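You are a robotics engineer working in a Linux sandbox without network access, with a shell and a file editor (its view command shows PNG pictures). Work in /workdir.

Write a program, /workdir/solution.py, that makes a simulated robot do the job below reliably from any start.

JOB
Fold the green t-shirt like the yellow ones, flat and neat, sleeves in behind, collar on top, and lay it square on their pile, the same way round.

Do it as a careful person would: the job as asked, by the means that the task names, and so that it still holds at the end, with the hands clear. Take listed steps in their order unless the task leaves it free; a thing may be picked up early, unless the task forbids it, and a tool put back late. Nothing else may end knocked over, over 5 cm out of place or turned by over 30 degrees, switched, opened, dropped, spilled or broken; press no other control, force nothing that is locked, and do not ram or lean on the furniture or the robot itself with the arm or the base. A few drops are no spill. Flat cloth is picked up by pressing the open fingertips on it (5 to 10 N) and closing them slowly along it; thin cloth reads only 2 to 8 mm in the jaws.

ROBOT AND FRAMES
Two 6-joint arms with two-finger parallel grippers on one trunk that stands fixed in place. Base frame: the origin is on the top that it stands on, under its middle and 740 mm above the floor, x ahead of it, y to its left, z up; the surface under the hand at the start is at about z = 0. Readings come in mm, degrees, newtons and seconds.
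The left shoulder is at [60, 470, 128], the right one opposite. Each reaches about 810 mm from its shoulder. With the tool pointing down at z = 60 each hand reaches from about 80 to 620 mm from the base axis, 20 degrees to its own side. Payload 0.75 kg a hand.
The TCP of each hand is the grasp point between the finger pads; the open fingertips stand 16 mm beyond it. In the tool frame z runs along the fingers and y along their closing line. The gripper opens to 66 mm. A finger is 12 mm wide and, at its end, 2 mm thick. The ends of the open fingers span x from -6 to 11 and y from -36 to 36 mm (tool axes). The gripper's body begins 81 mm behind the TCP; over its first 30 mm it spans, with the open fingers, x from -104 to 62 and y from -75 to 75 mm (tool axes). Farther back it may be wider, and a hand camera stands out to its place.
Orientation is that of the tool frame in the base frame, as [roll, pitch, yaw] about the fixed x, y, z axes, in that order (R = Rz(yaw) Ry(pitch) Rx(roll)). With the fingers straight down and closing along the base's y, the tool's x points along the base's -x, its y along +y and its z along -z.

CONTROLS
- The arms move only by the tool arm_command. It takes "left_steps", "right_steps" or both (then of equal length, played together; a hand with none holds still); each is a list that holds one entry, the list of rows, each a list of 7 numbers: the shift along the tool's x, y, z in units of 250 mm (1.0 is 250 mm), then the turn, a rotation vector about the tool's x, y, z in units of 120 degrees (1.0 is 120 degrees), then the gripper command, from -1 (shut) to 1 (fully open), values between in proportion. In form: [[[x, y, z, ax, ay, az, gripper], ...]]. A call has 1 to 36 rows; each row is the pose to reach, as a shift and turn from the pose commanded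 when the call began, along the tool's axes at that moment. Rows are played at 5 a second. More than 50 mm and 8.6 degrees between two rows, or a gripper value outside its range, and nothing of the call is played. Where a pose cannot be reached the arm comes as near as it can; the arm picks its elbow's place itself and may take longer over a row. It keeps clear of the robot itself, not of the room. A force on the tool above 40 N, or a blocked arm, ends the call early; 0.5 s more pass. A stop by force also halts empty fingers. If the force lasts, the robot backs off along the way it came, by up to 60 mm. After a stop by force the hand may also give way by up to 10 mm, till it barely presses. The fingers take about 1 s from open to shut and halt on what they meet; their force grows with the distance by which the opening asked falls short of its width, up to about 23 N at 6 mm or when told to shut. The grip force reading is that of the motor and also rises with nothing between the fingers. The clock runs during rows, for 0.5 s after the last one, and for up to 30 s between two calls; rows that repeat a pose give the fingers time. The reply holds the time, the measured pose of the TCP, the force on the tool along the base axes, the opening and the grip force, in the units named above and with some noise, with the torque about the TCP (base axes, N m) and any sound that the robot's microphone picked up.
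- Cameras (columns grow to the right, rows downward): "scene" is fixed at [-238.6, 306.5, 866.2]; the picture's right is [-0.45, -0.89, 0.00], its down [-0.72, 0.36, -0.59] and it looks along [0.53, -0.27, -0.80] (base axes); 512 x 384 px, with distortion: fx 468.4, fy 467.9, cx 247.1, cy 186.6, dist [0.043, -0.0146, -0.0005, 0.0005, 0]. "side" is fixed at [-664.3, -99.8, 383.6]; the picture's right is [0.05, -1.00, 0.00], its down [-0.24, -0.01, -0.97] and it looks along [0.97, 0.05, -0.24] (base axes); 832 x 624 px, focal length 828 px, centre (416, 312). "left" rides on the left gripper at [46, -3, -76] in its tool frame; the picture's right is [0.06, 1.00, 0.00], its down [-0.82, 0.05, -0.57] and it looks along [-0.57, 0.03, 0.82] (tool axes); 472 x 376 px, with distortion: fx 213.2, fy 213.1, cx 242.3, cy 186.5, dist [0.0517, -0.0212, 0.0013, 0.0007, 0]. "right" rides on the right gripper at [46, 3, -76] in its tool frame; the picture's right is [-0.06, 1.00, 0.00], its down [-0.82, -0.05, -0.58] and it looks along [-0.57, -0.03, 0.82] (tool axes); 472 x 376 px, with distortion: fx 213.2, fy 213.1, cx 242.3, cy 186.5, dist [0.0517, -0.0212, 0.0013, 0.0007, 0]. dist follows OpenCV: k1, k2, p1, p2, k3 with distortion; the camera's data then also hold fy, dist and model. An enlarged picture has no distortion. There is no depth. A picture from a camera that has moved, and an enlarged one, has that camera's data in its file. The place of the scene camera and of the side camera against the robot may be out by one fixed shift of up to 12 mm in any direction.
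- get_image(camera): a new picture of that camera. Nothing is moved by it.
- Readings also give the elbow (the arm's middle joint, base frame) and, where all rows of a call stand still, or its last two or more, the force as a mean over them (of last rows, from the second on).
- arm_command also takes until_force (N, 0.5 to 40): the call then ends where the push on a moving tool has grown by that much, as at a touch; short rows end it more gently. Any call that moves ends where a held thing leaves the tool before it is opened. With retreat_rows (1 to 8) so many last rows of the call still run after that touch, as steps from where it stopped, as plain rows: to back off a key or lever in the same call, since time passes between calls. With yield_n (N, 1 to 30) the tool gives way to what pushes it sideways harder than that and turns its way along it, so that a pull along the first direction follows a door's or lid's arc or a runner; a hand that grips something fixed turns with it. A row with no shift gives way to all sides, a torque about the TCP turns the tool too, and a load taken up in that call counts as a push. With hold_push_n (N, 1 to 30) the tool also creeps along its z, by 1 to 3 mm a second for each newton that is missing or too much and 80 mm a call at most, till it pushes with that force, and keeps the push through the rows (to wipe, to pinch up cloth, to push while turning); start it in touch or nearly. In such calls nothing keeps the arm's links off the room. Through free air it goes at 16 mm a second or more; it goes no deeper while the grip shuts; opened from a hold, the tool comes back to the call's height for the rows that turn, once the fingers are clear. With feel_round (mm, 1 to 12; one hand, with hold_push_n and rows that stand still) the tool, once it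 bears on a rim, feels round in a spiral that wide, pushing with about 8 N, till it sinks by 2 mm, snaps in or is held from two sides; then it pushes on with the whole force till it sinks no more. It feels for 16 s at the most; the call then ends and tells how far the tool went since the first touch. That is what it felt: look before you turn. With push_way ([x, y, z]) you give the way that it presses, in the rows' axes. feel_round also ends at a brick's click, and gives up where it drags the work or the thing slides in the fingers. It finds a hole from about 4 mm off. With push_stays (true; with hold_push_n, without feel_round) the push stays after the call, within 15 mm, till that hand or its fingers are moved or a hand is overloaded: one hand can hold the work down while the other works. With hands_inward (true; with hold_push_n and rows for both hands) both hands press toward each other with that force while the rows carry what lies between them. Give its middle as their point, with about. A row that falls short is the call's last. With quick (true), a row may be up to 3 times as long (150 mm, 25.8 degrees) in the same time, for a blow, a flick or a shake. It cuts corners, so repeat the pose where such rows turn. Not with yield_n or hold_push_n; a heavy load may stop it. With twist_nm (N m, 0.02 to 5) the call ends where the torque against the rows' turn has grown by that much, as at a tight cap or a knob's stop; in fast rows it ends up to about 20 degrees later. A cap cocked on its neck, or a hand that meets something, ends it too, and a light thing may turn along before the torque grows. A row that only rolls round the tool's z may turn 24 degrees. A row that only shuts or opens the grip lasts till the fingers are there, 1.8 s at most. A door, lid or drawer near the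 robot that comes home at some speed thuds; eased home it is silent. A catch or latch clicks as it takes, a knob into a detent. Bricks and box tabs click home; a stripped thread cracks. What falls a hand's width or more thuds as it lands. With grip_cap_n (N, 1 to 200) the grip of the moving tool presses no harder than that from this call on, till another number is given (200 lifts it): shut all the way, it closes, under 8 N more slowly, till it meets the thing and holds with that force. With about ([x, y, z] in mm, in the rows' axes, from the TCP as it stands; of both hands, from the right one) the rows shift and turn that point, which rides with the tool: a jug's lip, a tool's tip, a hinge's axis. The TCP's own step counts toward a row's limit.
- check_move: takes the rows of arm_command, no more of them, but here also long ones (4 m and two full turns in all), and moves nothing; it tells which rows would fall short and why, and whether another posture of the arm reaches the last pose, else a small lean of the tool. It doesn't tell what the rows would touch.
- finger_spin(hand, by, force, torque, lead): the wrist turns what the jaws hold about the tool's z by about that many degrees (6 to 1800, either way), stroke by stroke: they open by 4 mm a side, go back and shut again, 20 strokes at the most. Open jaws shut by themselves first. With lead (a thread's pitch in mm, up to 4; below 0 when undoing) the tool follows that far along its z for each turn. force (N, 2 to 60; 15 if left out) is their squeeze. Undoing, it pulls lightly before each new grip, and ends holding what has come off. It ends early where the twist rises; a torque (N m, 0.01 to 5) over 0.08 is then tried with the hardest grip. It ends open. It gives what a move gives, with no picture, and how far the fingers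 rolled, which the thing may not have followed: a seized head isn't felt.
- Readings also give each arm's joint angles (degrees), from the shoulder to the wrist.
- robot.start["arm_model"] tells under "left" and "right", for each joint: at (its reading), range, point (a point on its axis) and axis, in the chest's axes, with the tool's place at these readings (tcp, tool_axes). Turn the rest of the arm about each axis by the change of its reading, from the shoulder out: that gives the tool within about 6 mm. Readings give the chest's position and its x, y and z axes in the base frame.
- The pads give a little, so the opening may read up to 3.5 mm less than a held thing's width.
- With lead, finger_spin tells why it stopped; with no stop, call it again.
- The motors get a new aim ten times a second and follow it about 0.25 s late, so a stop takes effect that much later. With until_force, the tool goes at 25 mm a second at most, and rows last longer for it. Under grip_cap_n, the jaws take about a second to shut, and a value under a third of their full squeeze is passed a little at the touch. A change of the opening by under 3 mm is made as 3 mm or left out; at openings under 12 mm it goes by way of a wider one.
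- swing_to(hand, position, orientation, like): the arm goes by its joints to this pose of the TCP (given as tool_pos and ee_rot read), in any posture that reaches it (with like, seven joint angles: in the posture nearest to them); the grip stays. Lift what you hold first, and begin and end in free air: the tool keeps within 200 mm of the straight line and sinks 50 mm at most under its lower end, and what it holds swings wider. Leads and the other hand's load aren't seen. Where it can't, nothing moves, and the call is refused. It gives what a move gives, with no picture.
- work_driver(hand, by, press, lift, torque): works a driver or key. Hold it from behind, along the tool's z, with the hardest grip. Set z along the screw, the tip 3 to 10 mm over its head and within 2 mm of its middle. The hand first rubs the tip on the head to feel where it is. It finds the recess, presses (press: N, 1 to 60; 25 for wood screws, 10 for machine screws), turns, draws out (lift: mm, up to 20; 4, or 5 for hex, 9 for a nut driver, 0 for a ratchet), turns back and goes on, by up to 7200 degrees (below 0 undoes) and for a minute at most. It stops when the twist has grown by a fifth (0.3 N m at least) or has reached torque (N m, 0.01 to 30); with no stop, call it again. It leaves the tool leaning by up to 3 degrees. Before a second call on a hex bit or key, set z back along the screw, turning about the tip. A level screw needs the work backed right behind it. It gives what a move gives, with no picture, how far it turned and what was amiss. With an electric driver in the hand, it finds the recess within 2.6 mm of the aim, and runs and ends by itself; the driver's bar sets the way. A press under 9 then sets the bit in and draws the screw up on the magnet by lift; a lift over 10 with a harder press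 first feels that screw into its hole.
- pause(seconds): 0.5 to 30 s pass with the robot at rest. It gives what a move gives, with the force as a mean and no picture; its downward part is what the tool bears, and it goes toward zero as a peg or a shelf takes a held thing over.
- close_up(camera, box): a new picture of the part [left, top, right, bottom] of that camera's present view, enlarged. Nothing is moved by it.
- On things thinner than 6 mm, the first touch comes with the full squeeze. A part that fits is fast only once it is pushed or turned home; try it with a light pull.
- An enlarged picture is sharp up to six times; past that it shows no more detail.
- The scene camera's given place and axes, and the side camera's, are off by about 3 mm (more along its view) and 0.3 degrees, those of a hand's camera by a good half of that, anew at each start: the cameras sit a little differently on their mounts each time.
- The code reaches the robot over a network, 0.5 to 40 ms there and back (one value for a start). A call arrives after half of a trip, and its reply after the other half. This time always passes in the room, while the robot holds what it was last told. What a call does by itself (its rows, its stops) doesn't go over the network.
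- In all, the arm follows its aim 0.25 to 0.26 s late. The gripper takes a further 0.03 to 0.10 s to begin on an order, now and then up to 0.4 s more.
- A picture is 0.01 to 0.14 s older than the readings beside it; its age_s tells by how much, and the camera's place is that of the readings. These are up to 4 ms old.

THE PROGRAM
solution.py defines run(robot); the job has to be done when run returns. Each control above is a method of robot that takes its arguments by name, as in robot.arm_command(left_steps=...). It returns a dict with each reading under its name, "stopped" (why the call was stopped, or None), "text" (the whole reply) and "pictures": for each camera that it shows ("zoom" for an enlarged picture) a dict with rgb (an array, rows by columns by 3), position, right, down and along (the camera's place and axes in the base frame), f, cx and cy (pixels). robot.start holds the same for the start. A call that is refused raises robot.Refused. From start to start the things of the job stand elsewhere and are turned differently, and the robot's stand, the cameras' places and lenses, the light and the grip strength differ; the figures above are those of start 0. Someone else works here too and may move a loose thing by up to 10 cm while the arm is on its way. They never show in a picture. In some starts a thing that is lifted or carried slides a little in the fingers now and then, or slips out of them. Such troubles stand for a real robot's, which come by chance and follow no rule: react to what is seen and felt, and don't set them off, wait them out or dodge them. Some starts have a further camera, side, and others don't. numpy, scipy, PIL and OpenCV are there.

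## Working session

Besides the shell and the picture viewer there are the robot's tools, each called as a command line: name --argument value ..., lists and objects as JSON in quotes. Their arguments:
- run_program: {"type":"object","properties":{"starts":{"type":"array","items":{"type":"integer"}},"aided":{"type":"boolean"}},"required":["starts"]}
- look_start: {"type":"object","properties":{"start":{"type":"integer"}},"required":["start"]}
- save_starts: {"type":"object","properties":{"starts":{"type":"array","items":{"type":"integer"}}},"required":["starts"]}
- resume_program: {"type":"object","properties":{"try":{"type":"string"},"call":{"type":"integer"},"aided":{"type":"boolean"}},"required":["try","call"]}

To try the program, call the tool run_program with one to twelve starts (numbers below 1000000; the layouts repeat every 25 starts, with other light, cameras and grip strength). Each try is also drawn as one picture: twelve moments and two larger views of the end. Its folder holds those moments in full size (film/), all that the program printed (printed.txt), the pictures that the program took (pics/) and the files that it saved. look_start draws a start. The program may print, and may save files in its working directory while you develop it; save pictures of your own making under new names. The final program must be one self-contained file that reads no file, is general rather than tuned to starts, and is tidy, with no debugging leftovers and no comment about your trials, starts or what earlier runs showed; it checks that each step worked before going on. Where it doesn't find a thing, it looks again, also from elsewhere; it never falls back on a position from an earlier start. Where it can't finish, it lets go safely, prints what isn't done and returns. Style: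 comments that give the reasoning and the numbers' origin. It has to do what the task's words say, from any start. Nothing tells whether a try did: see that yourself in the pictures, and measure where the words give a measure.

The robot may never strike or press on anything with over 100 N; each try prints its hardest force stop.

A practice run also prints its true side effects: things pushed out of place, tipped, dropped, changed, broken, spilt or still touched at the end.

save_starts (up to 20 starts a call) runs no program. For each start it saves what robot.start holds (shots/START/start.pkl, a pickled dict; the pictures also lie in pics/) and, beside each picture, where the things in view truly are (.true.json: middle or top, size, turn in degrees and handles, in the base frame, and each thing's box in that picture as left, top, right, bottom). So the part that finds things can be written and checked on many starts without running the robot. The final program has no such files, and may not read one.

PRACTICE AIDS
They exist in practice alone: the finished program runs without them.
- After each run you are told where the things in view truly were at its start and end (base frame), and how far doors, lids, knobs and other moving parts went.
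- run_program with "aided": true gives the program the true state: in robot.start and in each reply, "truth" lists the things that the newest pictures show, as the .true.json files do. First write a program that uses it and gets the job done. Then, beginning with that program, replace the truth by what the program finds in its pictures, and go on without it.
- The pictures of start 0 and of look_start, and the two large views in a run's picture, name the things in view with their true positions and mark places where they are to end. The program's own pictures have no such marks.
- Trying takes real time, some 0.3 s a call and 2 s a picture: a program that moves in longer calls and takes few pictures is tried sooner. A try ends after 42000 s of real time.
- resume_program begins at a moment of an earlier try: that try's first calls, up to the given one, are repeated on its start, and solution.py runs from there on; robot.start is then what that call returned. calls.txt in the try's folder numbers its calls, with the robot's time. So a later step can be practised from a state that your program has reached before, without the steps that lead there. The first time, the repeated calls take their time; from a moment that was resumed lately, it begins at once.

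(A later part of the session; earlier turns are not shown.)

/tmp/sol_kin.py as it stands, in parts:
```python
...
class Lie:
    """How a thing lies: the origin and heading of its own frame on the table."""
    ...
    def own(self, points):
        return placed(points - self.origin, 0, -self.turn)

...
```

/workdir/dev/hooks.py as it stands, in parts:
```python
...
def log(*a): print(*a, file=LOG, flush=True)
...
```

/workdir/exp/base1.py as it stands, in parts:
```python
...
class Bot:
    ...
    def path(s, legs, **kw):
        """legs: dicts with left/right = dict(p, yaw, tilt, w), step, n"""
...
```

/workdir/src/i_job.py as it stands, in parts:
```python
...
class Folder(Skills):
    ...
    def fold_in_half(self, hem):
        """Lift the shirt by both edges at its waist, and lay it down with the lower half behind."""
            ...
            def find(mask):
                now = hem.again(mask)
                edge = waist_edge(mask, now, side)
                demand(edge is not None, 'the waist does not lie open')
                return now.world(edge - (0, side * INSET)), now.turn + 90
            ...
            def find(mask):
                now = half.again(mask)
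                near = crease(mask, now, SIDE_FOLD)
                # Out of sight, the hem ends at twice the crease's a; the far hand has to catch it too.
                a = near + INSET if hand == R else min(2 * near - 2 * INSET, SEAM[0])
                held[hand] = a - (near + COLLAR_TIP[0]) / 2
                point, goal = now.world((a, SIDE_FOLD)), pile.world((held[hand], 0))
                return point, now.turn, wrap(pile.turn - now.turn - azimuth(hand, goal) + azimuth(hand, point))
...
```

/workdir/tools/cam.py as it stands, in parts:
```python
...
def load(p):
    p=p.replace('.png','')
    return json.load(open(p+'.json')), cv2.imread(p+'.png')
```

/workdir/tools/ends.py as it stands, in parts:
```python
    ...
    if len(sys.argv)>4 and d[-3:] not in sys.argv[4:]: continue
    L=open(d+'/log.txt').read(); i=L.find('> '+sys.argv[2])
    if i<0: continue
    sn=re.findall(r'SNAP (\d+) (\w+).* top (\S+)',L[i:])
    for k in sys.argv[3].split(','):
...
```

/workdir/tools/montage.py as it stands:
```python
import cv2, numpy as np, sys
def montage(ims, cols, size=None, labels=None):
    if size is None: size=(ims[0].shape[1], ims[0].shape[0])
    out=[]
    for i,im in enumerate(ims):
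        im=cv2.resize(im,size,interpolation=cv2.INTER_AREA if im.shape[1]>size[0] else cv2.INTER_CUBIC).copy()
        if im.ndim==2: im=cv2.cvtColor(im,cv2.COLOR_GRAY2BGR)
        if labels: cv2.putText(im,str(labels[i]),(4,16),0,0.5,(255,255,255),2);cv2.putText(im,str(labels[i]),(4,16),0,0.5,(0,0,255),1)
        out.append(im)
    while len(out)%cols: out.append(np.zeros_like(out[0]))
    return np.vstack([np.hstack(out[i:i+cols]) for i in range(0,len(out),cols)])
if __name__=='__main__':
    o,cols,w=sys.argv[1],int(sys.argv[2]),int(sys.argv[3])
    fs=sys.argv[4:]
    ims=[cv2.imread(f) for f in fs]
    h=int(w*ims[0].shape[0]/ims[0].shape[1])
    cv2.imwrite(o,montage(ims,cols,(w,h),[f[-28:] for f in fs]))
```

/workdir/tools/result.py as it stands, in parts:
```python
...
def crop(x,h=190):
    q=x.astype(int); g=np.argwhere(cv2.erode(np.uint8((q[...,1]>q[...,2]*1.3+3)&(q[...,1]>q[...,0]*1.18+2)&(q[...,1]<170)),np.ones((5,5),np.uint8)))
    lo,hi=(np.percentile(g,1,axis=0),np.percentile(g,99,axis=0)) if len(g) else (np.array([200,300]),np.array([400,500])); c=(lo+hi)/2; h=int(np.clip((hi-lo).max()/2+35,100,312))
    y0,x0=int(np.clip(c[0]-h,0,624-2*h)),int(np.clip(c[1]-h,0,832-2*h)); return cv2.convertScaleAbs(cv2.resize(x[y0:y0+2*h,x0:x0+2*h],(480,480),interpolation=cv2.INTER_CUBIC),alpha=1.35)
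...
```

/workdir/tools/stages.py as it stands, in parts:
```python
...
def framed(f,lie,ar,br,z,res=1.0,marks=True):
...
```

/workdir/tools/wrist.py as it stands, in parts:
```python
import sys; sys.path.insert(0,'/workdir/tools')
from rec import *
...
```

View /workdir/view/sheet.jpg

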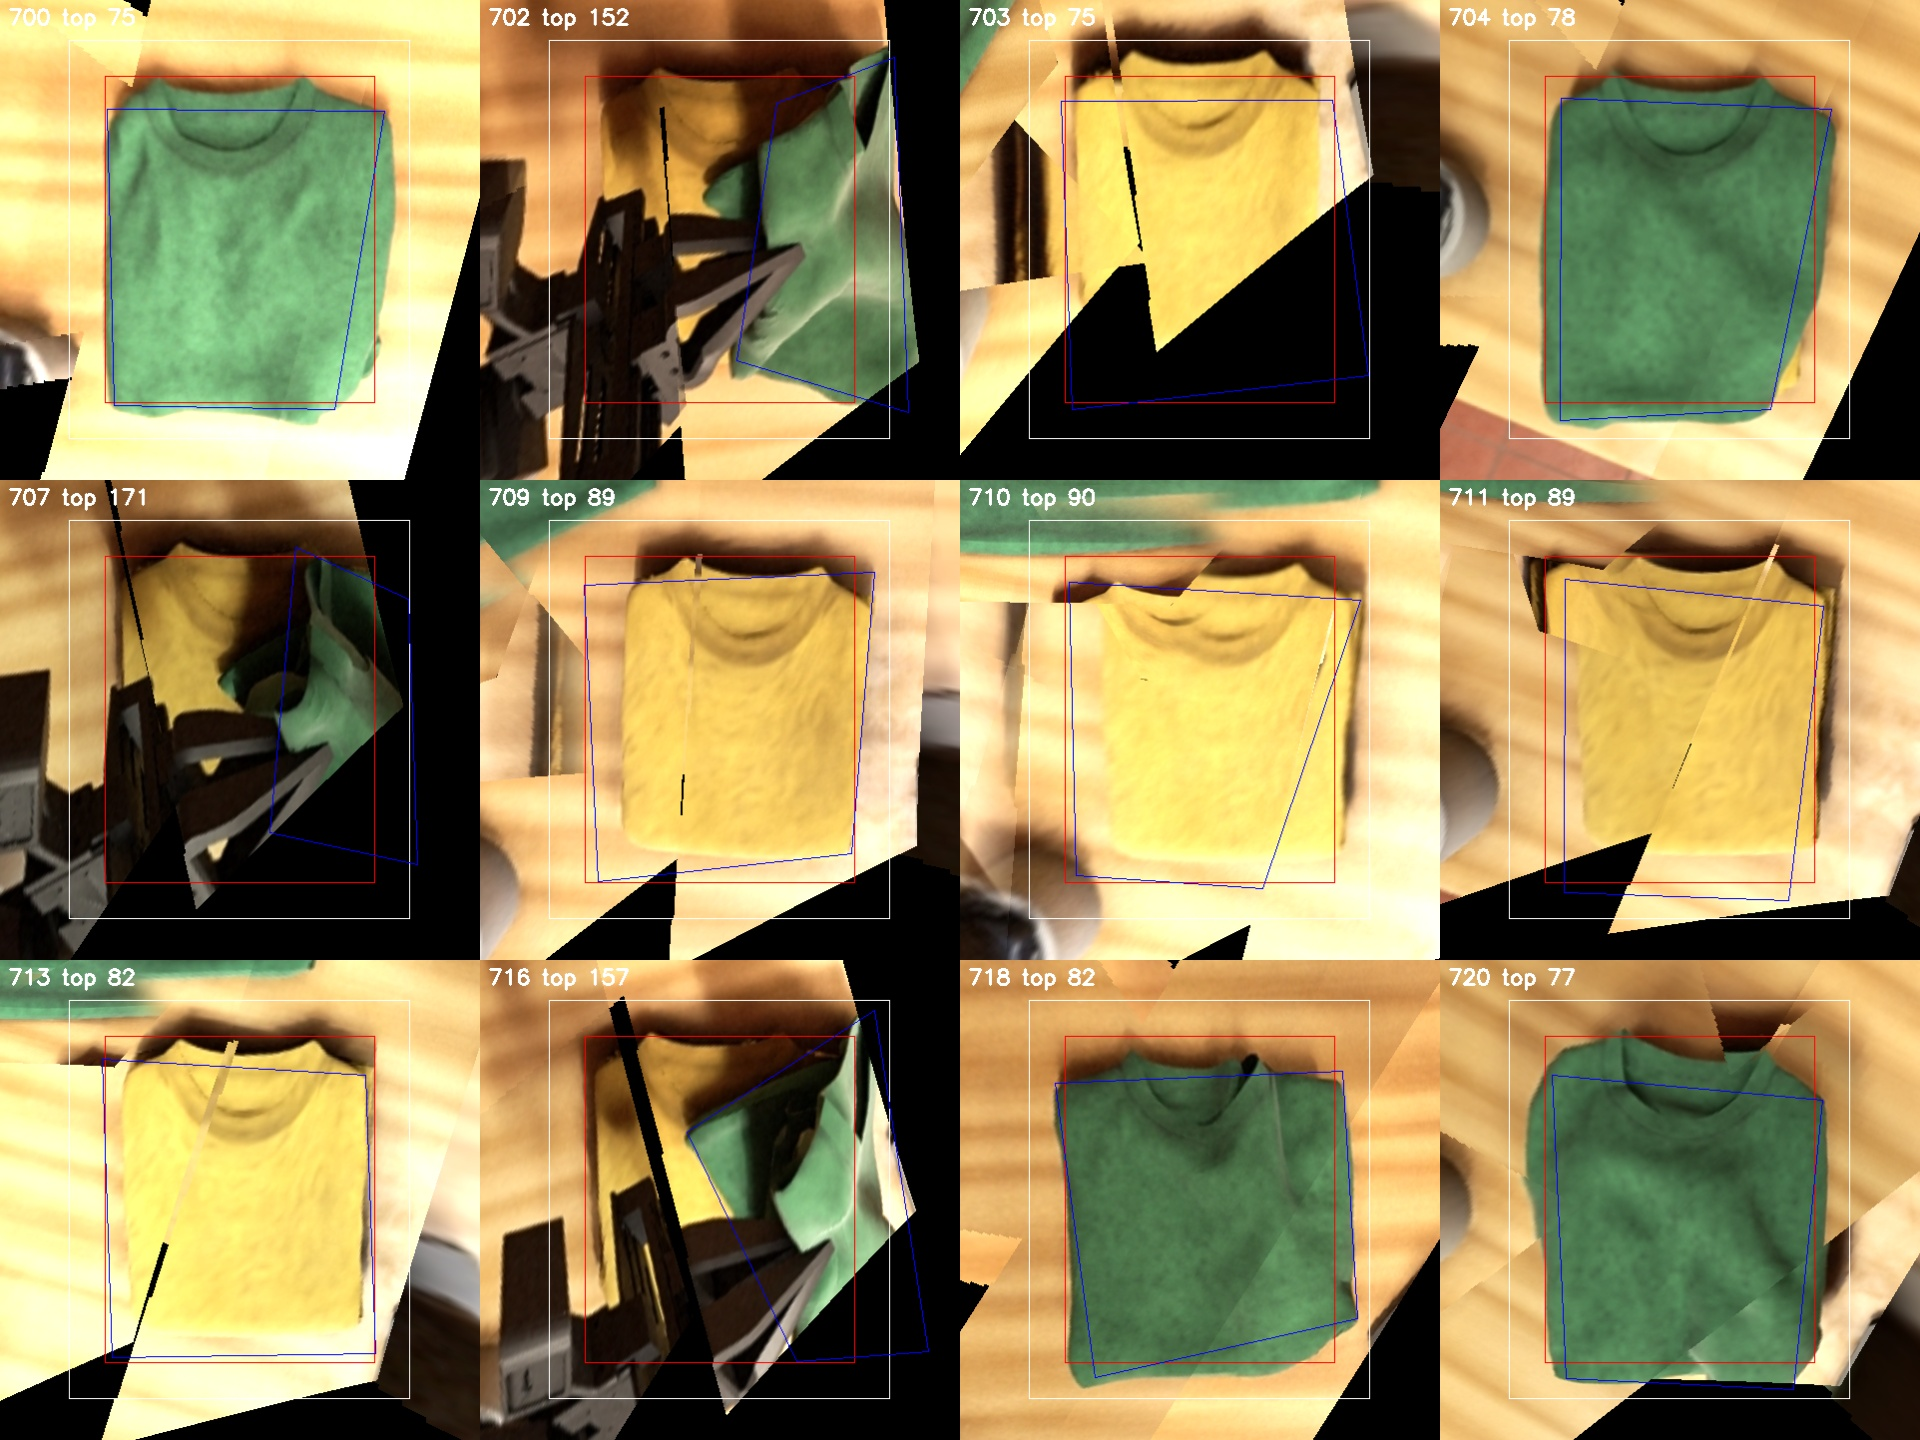

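```bash
cd /workdir; ls runs/021_start703/film runs/021_start700/zoom*; python3 - <<'EOF'
import sys,glob,cv2,numpy as np
sys.path.insert(0,'/workdir/tools')
from montage import montage
ims=[]
for s in (700,704,718):
    for z in sorted(glob.glob(f'/workdir/runs/021_start{s}/zoom*')):
        x=cv2.imread(z); k=640/max(x.shape[:2]); x=cv2.convertScaleAbs(cv2.resize(x,None,fx=k,fy=k,interpolation=cv2.INTER_AREA),alpha=1.25); y=np.zeros((560,640,3),np.uint8); x=x[:560]; y[:x.shape[0],:x.shape[1]]=x; cv2.putText(y,str(s),(8,24),0,.8,(255,255,255),2); ims.append(y)
cv2.imwrite('/workdir/view/sheet.jpg',montage(ims,3,(640,560)))
EOF
```

```text
runs/021_start700/zoom_037_scene.jpg
runs/021_start700/zoom_037_side.jpg

runs/021_start703/film:
00_0s.png
01_64s.png
02_94s.png
03_129s.png
04_167s.png
05_211s.png
06_231s.png
07_242s.png
08_249s.png
09_256s.png
10_263s.png
11_268s.png
```

View /workdir/view/sheet.jpg

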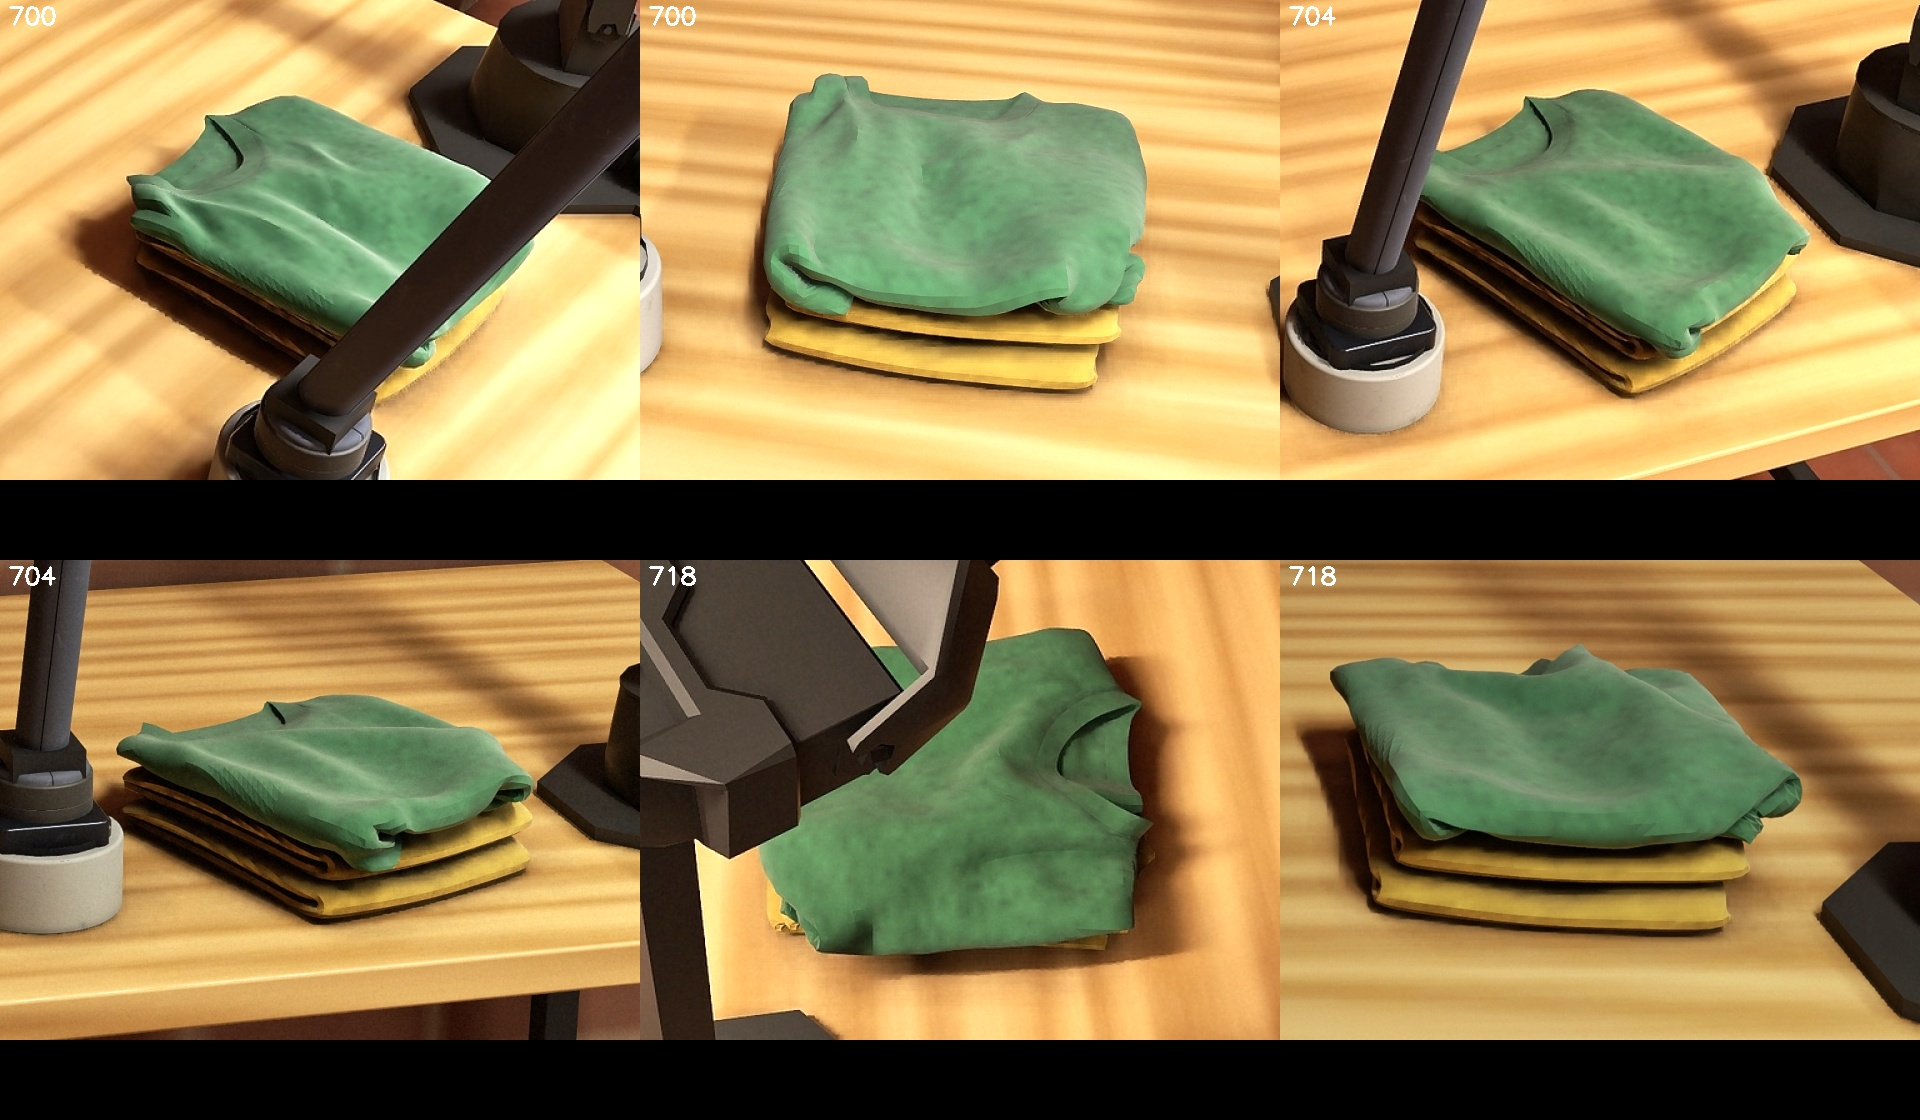

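View /workdir/runs/021_start711/film.png

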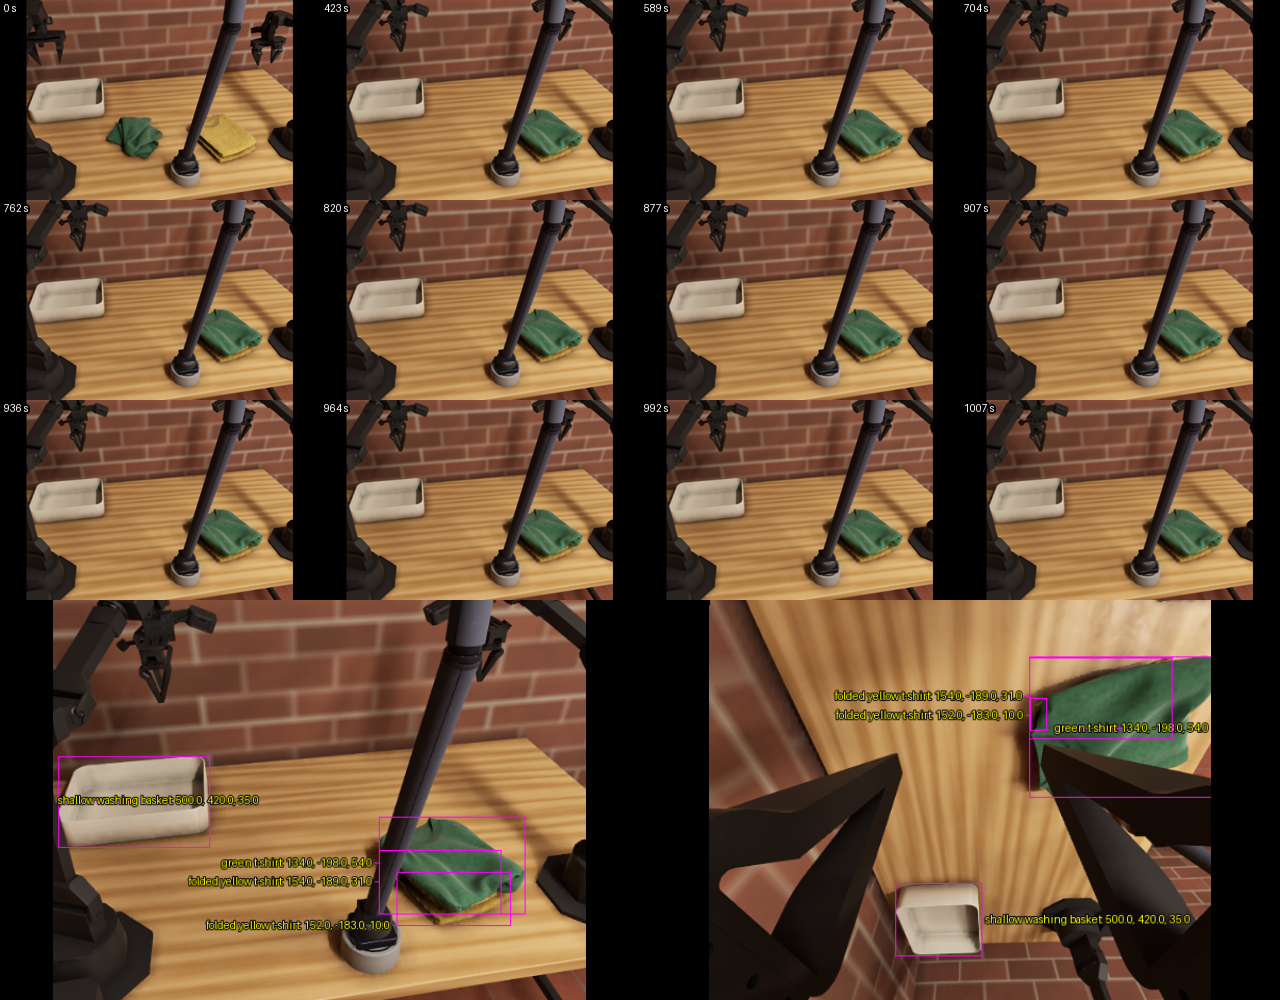

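```bash
cd /workdir; cat > tools/halves.py <<'EOF'
"""halves.py RUN: each half fold in its own frame"""
import sys; sys.path.insert(0,'/workdir/tools')
from stages import *
ims=[]
for run in sorted(glob.glob(f'/workdir/runs/{sys.argv[1]}_start*')):
    for f in sorted(glob.glob(run+'/d*fold_in_half.pkl')):
        o=pickle.load(open(f,'rb'))['out']
        if o is None: continue
        lie=Lie(*o[1:3]); im,px,d=framed(f,lie,(130,470),(-280,280),8,.88)
        cv2.line(im,px((196,250)),px((196,-250)),(255,0,0),1); ims.append(im); print(run[-3:],lie.own(np.array(d['truth']['own_corners'])[:,:2]).round().tolist(),d['truth']['top_z'],round(lie.turn),round(o[4]['miss'],1))
cv2.imwrite('/workdir/view/sheet.jpg',montage(ims,3,(636,386)))
EOF
python3 tools/halves.py 021
```

```text
700 [[351.0, 146.0], [354.0, -158.0], [291.0, -193.0], [338.0, 177.0]] 36.0 44 3.1
702 [[344.0, 143.0], [341.0, -133.0], [278.0, -198.0], [309.0, 168.0]] 35.0 21 2.2
703 [[343.0, 175.0], [368.0, -144.0], [289.0, -178.0], [292.0, 191.0]] 35.0 45 2.3
704 [[332.0, 174.0], [383.0, -145.0], [285.0, -181.0], [318.0, 196.0]] 33.0 35 2.1
707 [[394.0, 163.0], [371.0, -139.0], [293.0, -203.0], [317.0, 186.0]] 32.0 39 1.5
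709 [[375.0, 163.0], [362.0, -127.0], [284.0, -195.0], [330.0, 190.0]] 35.0 25 1.9
710 [[355.0, 160.0], [319.0, -128.0], [279.0, -177.0], [317.0, 198.0]] 32.0 12 2.6
711 [[321.0, 167.0], [387.0, -127.0], [281.0, -190.0], [312.0, 196.0]] 34.0 13 1.9
713 [[362.0, 148.0], [351.0, -164.0], [292.0, -185.0], [298.0, 155.0]] 34.0 16 2.0
716 [[362.0, 148.0], [353.0, -152.0], [312.0, -176.0], [294.0, 212.0]] 30.0 24 2.2
718 [[375.0, 157.0], [353.0, -153.0], [339.0, -203.0], [288.0, 160.0]] 35.0 12 2.3
720 [[310.0, 153.0], [363.0, -129.0], [283.0, -162.0], [303.0, 180.0]] 36.0 27 2.8
```

View /workdir/view/sheet.jpg

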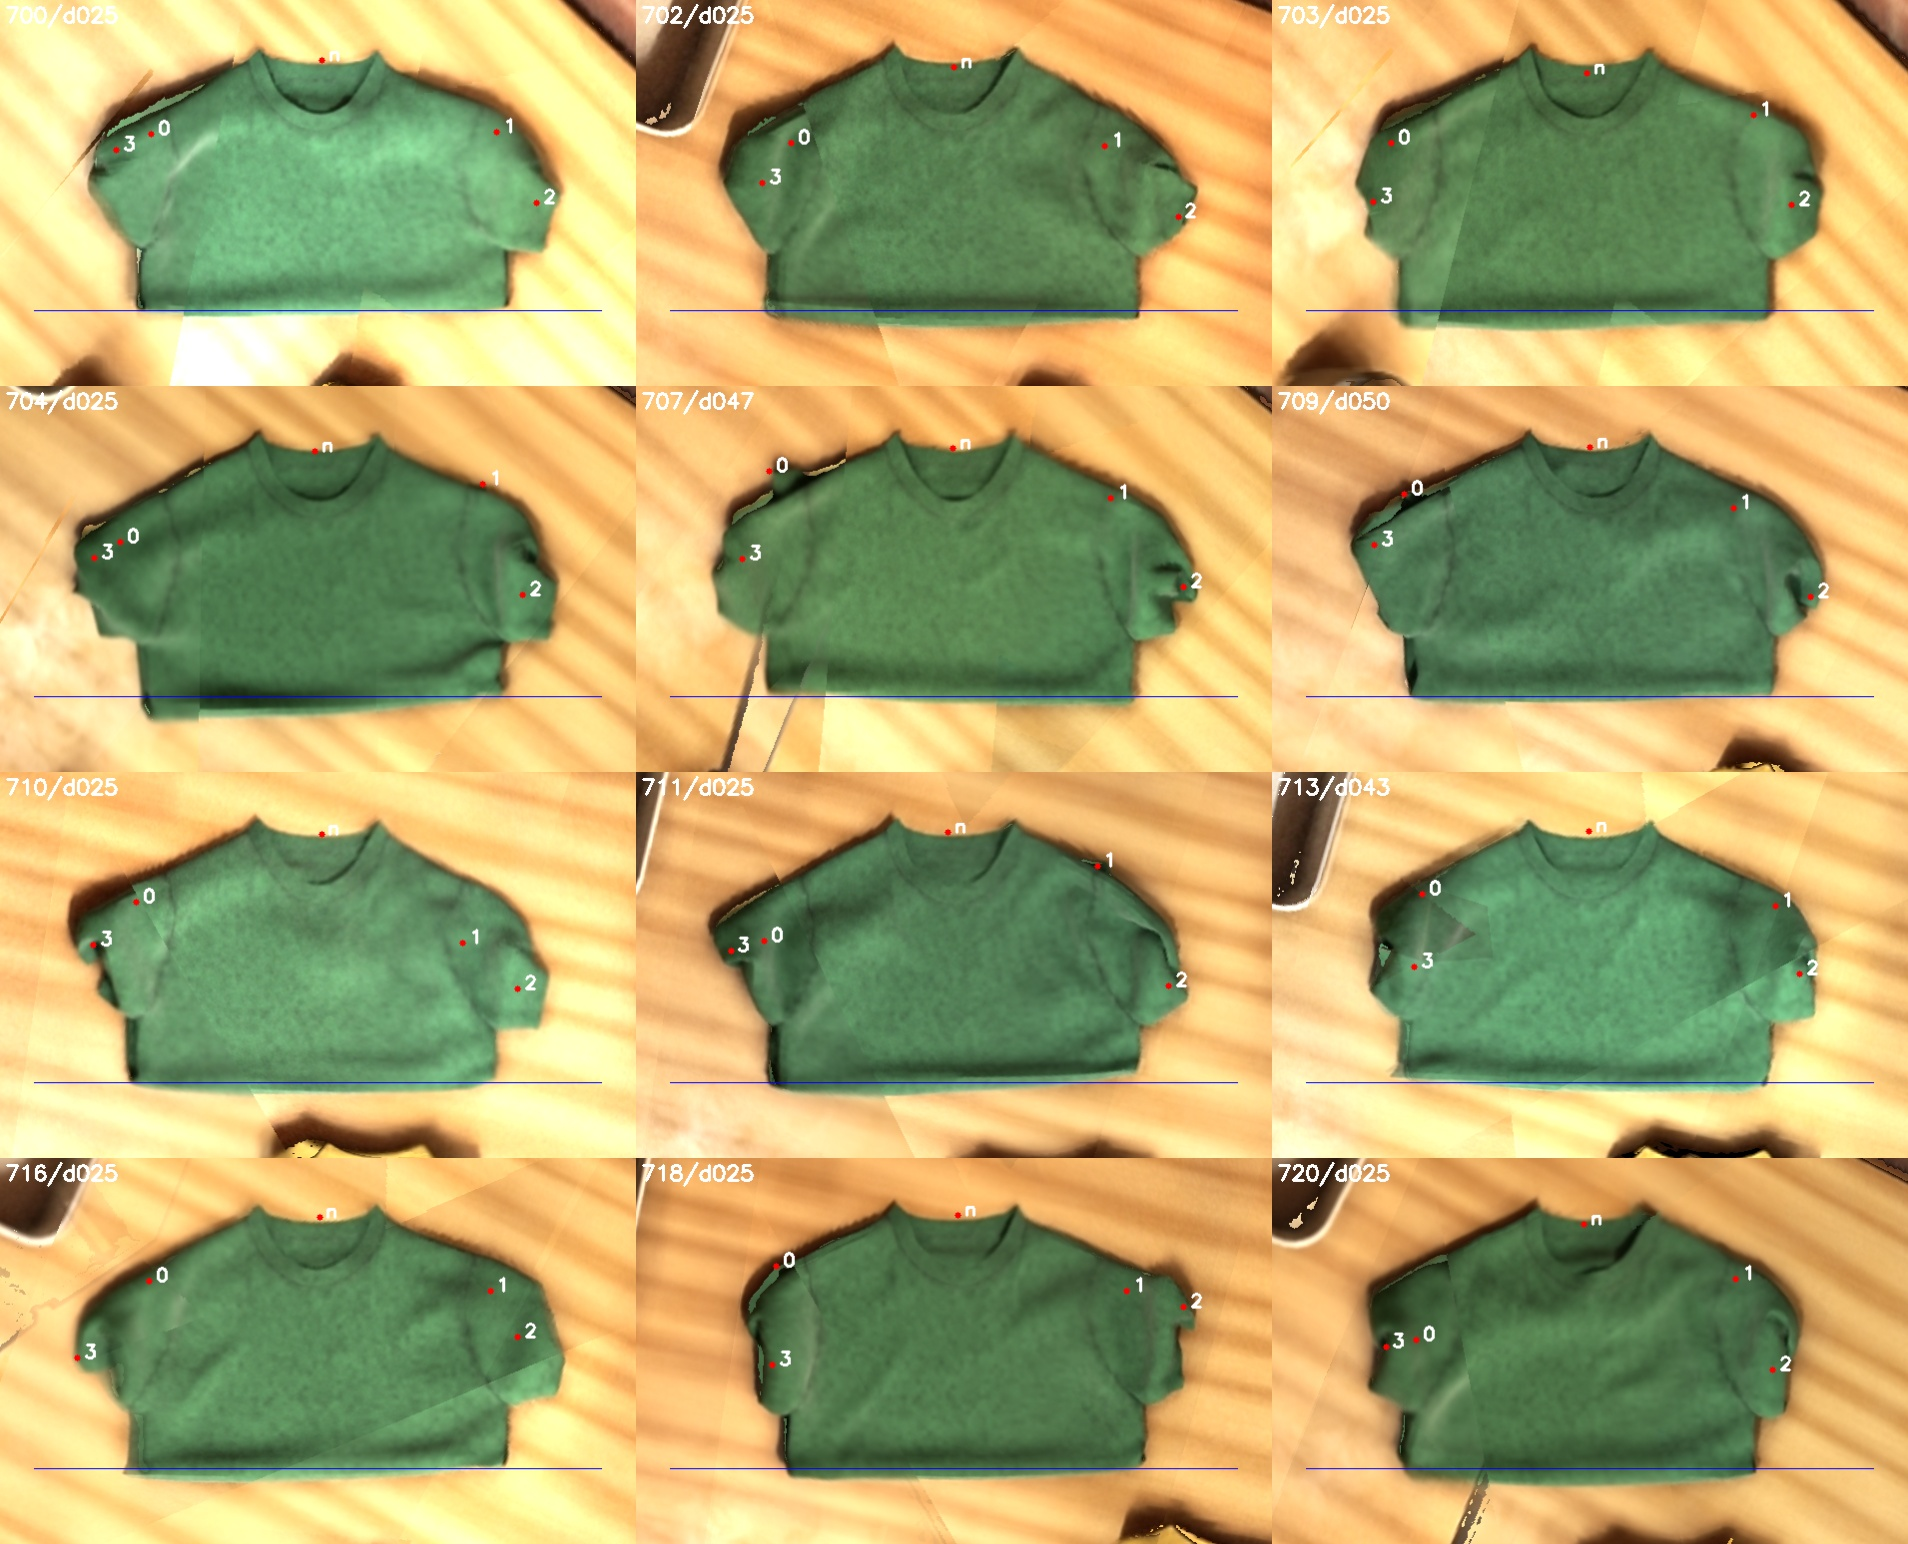

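```bash
cd /workdir; python3 - <<'EOF'
import sys,glob,re,cv2,numpy as np
sys.path.insert(0,'/workdir/tools')
from result import crop
from montage import montage
ims=[]
for s in (700,704,718,711):
    d=f'/workdir/runs/021_start{s}'; L=open(d+'/log.txt').read(); i=L.find('> fold_onto_pile'); sn=re.findall(r'SNAP (\d+) (\w+).* top (\S+)',L[i:])
    for k in sn[1:6]:
        im=cv2.imread(glob.glob(f'{d}/s{int(k[0]):03d}_*.jpg')[0]); x=im[:,832:] if im.shape[1]>900 else im
        x=crop(x); cv2.putText(x,f'{s} {k[0]} {k[1][:8]} top {k[2]}',(8,24),0,.7,(255,255,255),2); ims.append(x)
cv2.imwrite('/workdir/view/sheet.jpg',montage(ims,5,(384,384)))
EOF
grep -A60 '> fold_onto_pile' runs/021_start700/log.txt | grep -E 'POSES|#|> guide|ROOM' | cut -c1-210
```

```text
      #142 t=191.0 rows 11 real 10 r [  98. -262.  314.] w 66.0 g 0.0 Fz 4 
      #144 t=192.5 rows 5 real 3 r [ 116. -169.  315.] w 66.0 g 0.0 Fz -5 
      #146 t=194.9 rows 9 real 4 r [ 378. -300.  346.] w 66.0 g 0.1 Fz -7 
    ROOM Pile([ 107. -199.],0.0,True top35) basket [371. 439.] [108.0, -197.0, 31.0] -91.0
        #148 t=200.8 rows 20 real 13 l [305. 148. 146.] w 65.7 g 0.0 Fz 3 r [150.   2. 139.] w 66.0 g 0.0 Fz -1 
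          #151 t=203.4 rows 5 real 13 l [281. 121.  34.] w 51.8 g 0.1 Fz 4 r [170.  16.  29.] w 52.4 g 0.1 Fz 4 
          #152 t=204.5 rows 3 real 41 l [281. 121.  20.] w 52.1 g 0.9 Fz 19 r [169.  19.  22.] w 52.1 g 0.1 Fz 10 
          #153 t=208.2 rows 6 real 155 l [273. 128.  33.] w 5.6 g 20.3 Fz -4 r [165.  12.  28.] w 5.3 g 19.2 Fz -5 
          POSES {left:P([274. 129.  34.],y44,l[0. 0.]),right:P([164.  24.  39.],y44,l[14. 14.])} TIPS [271. 135.  18.] [166.  16.  15.]
      > guide ({left:[269. 111. 176.],right:[142.   7. 179.]},{left:[243.  54. 339.],right:[ 99. -24. 340.]},{left:[203. -28. 420.],right:[ 43. -65. 420.]},{left:[164. -99. 440.],right:[  0. -99. 440.]}) t=208 
        #156 t=212.5 rows 16 real 169 l [153. -93. 444.] w 5.0 g 18.9 Fz -7 r [ -7. -99. 437.] w 5.3 g 18.7 Fz 5 
        POSES {left:P([164. -99. 440.],y0,l[ 11. -59.]),right:P([  0. -99. 440.],y0,l[11. 28.])} TIPS [ 158. -102.  431.] [ -3. -92. 424.]
    > guide ({left:[ 164. -127.  397.],right:[   0. -127.  397.]}) t=212 real=3378
      #159 t=213.7 rows 3 real 42 l [ 154. -119.  408.] w 5.0 g 18.8 Fz 3 r [  -5. -123.  400.] w 5.0 g 18.2 Fz 7 
      POSES {left:P([ 164. -127.  397.],y0,l[ 10. -59.]),right:P([   0. -127.  397.],y0,l[ 5. 14.])} TIPS [ 159. -128.  395.] [  -2. -119.  385.]
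    > guide ({left:[ 168. -311.  237.],right:[   4. -311.  247.]},{left:[ 168. -311.  237.],right:[   4. -311.  247.]}) t=214 real=3424
      #162 t=216.8 rows 11 real 125 l [ 153. -297.  231.] w 5.0 g 18.4 Fz 0 r [   3. -310.  258.] w 5.0 g 18.3 Fz 4 
      POSES {left:P([ 168. -311.  237.],y0,l[ 12. -89.]),right:P([   4. -311.  247.],y0,l[0. 0.])} TIPS [ 165. -311.  225.] [   8. -308.  241.]
    > guide ({left:[ 164. -274.  219.],right:[   0. -274.  213.]},{left:[ 164. -189.  125.],right:[   0. -189.  119.]},{left:[ 164. -123.   73.],right:[   0. -123.   67.]}) t=217 real=3553
      #165 t=220.2 rows 13 real 148 l [ 152. -114.   64.] w 5.0 g 18.3 Fz -3 r [   2. -123.   82.] w 4.7 g 17.5 Fz 3 
      POSES {left:P([ 164. -123.   73.],y0,l[ 10. -59.]),right:P([   0. -123.   67.],y0,l[0. 0.])} TIPS [ 162. -123.   51.] [   3. -123.   66.]
      #168 t=222.3 rows 5 real 86 l [149. -72. 105.] w 30.1 g 0.1 Fz -4 r [   1. -127.  106.] w 29.8 g 0.0 Fz -4 
      POSES {left:P([157. -82. 113.],y0,l[ 10. -59.]),right:P([   0. -122.  107.],y0,l[0. 0.])} TIPS [158. -81.  92.] [   3. -128.   89.]
    #171 t=226.7 rows 17 real 18 l [386. 295. 347.] w 63.9 g 0.1 Fz -8 
      #172 t=228.6 rows 6 real 4 r [  14. -272.  130.] w 5.6 g 0.2 Fz 0 
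      #173 t=232.3 rows 7 real 93 r [  17. -270.   68.] w 4.0 g 0.5 Fz 4 stopped in row 7 (right hand): the force on the tool changed by as much as was asked; the commanded pose now lies on the row's line, as f
      #174 t=233.4 rows 3 real 36 r [  15. -273.  139.] w 4.0 g 0.0 Fz -5 
      #175 t=236.6 rows 13 real 6 r [  91. -273.  318.] w 66.0 g 0.0 Fz -5 
      #177 t=238.1 rows 5 real 4 r [ 108. -176.  320.] w 66.0 g 0.0 Fz -5 
      #179 t=240.5 rows 9 real 4 r [ 376. -300.  350.] w 66.0 g 0.1 Fz -7 
```

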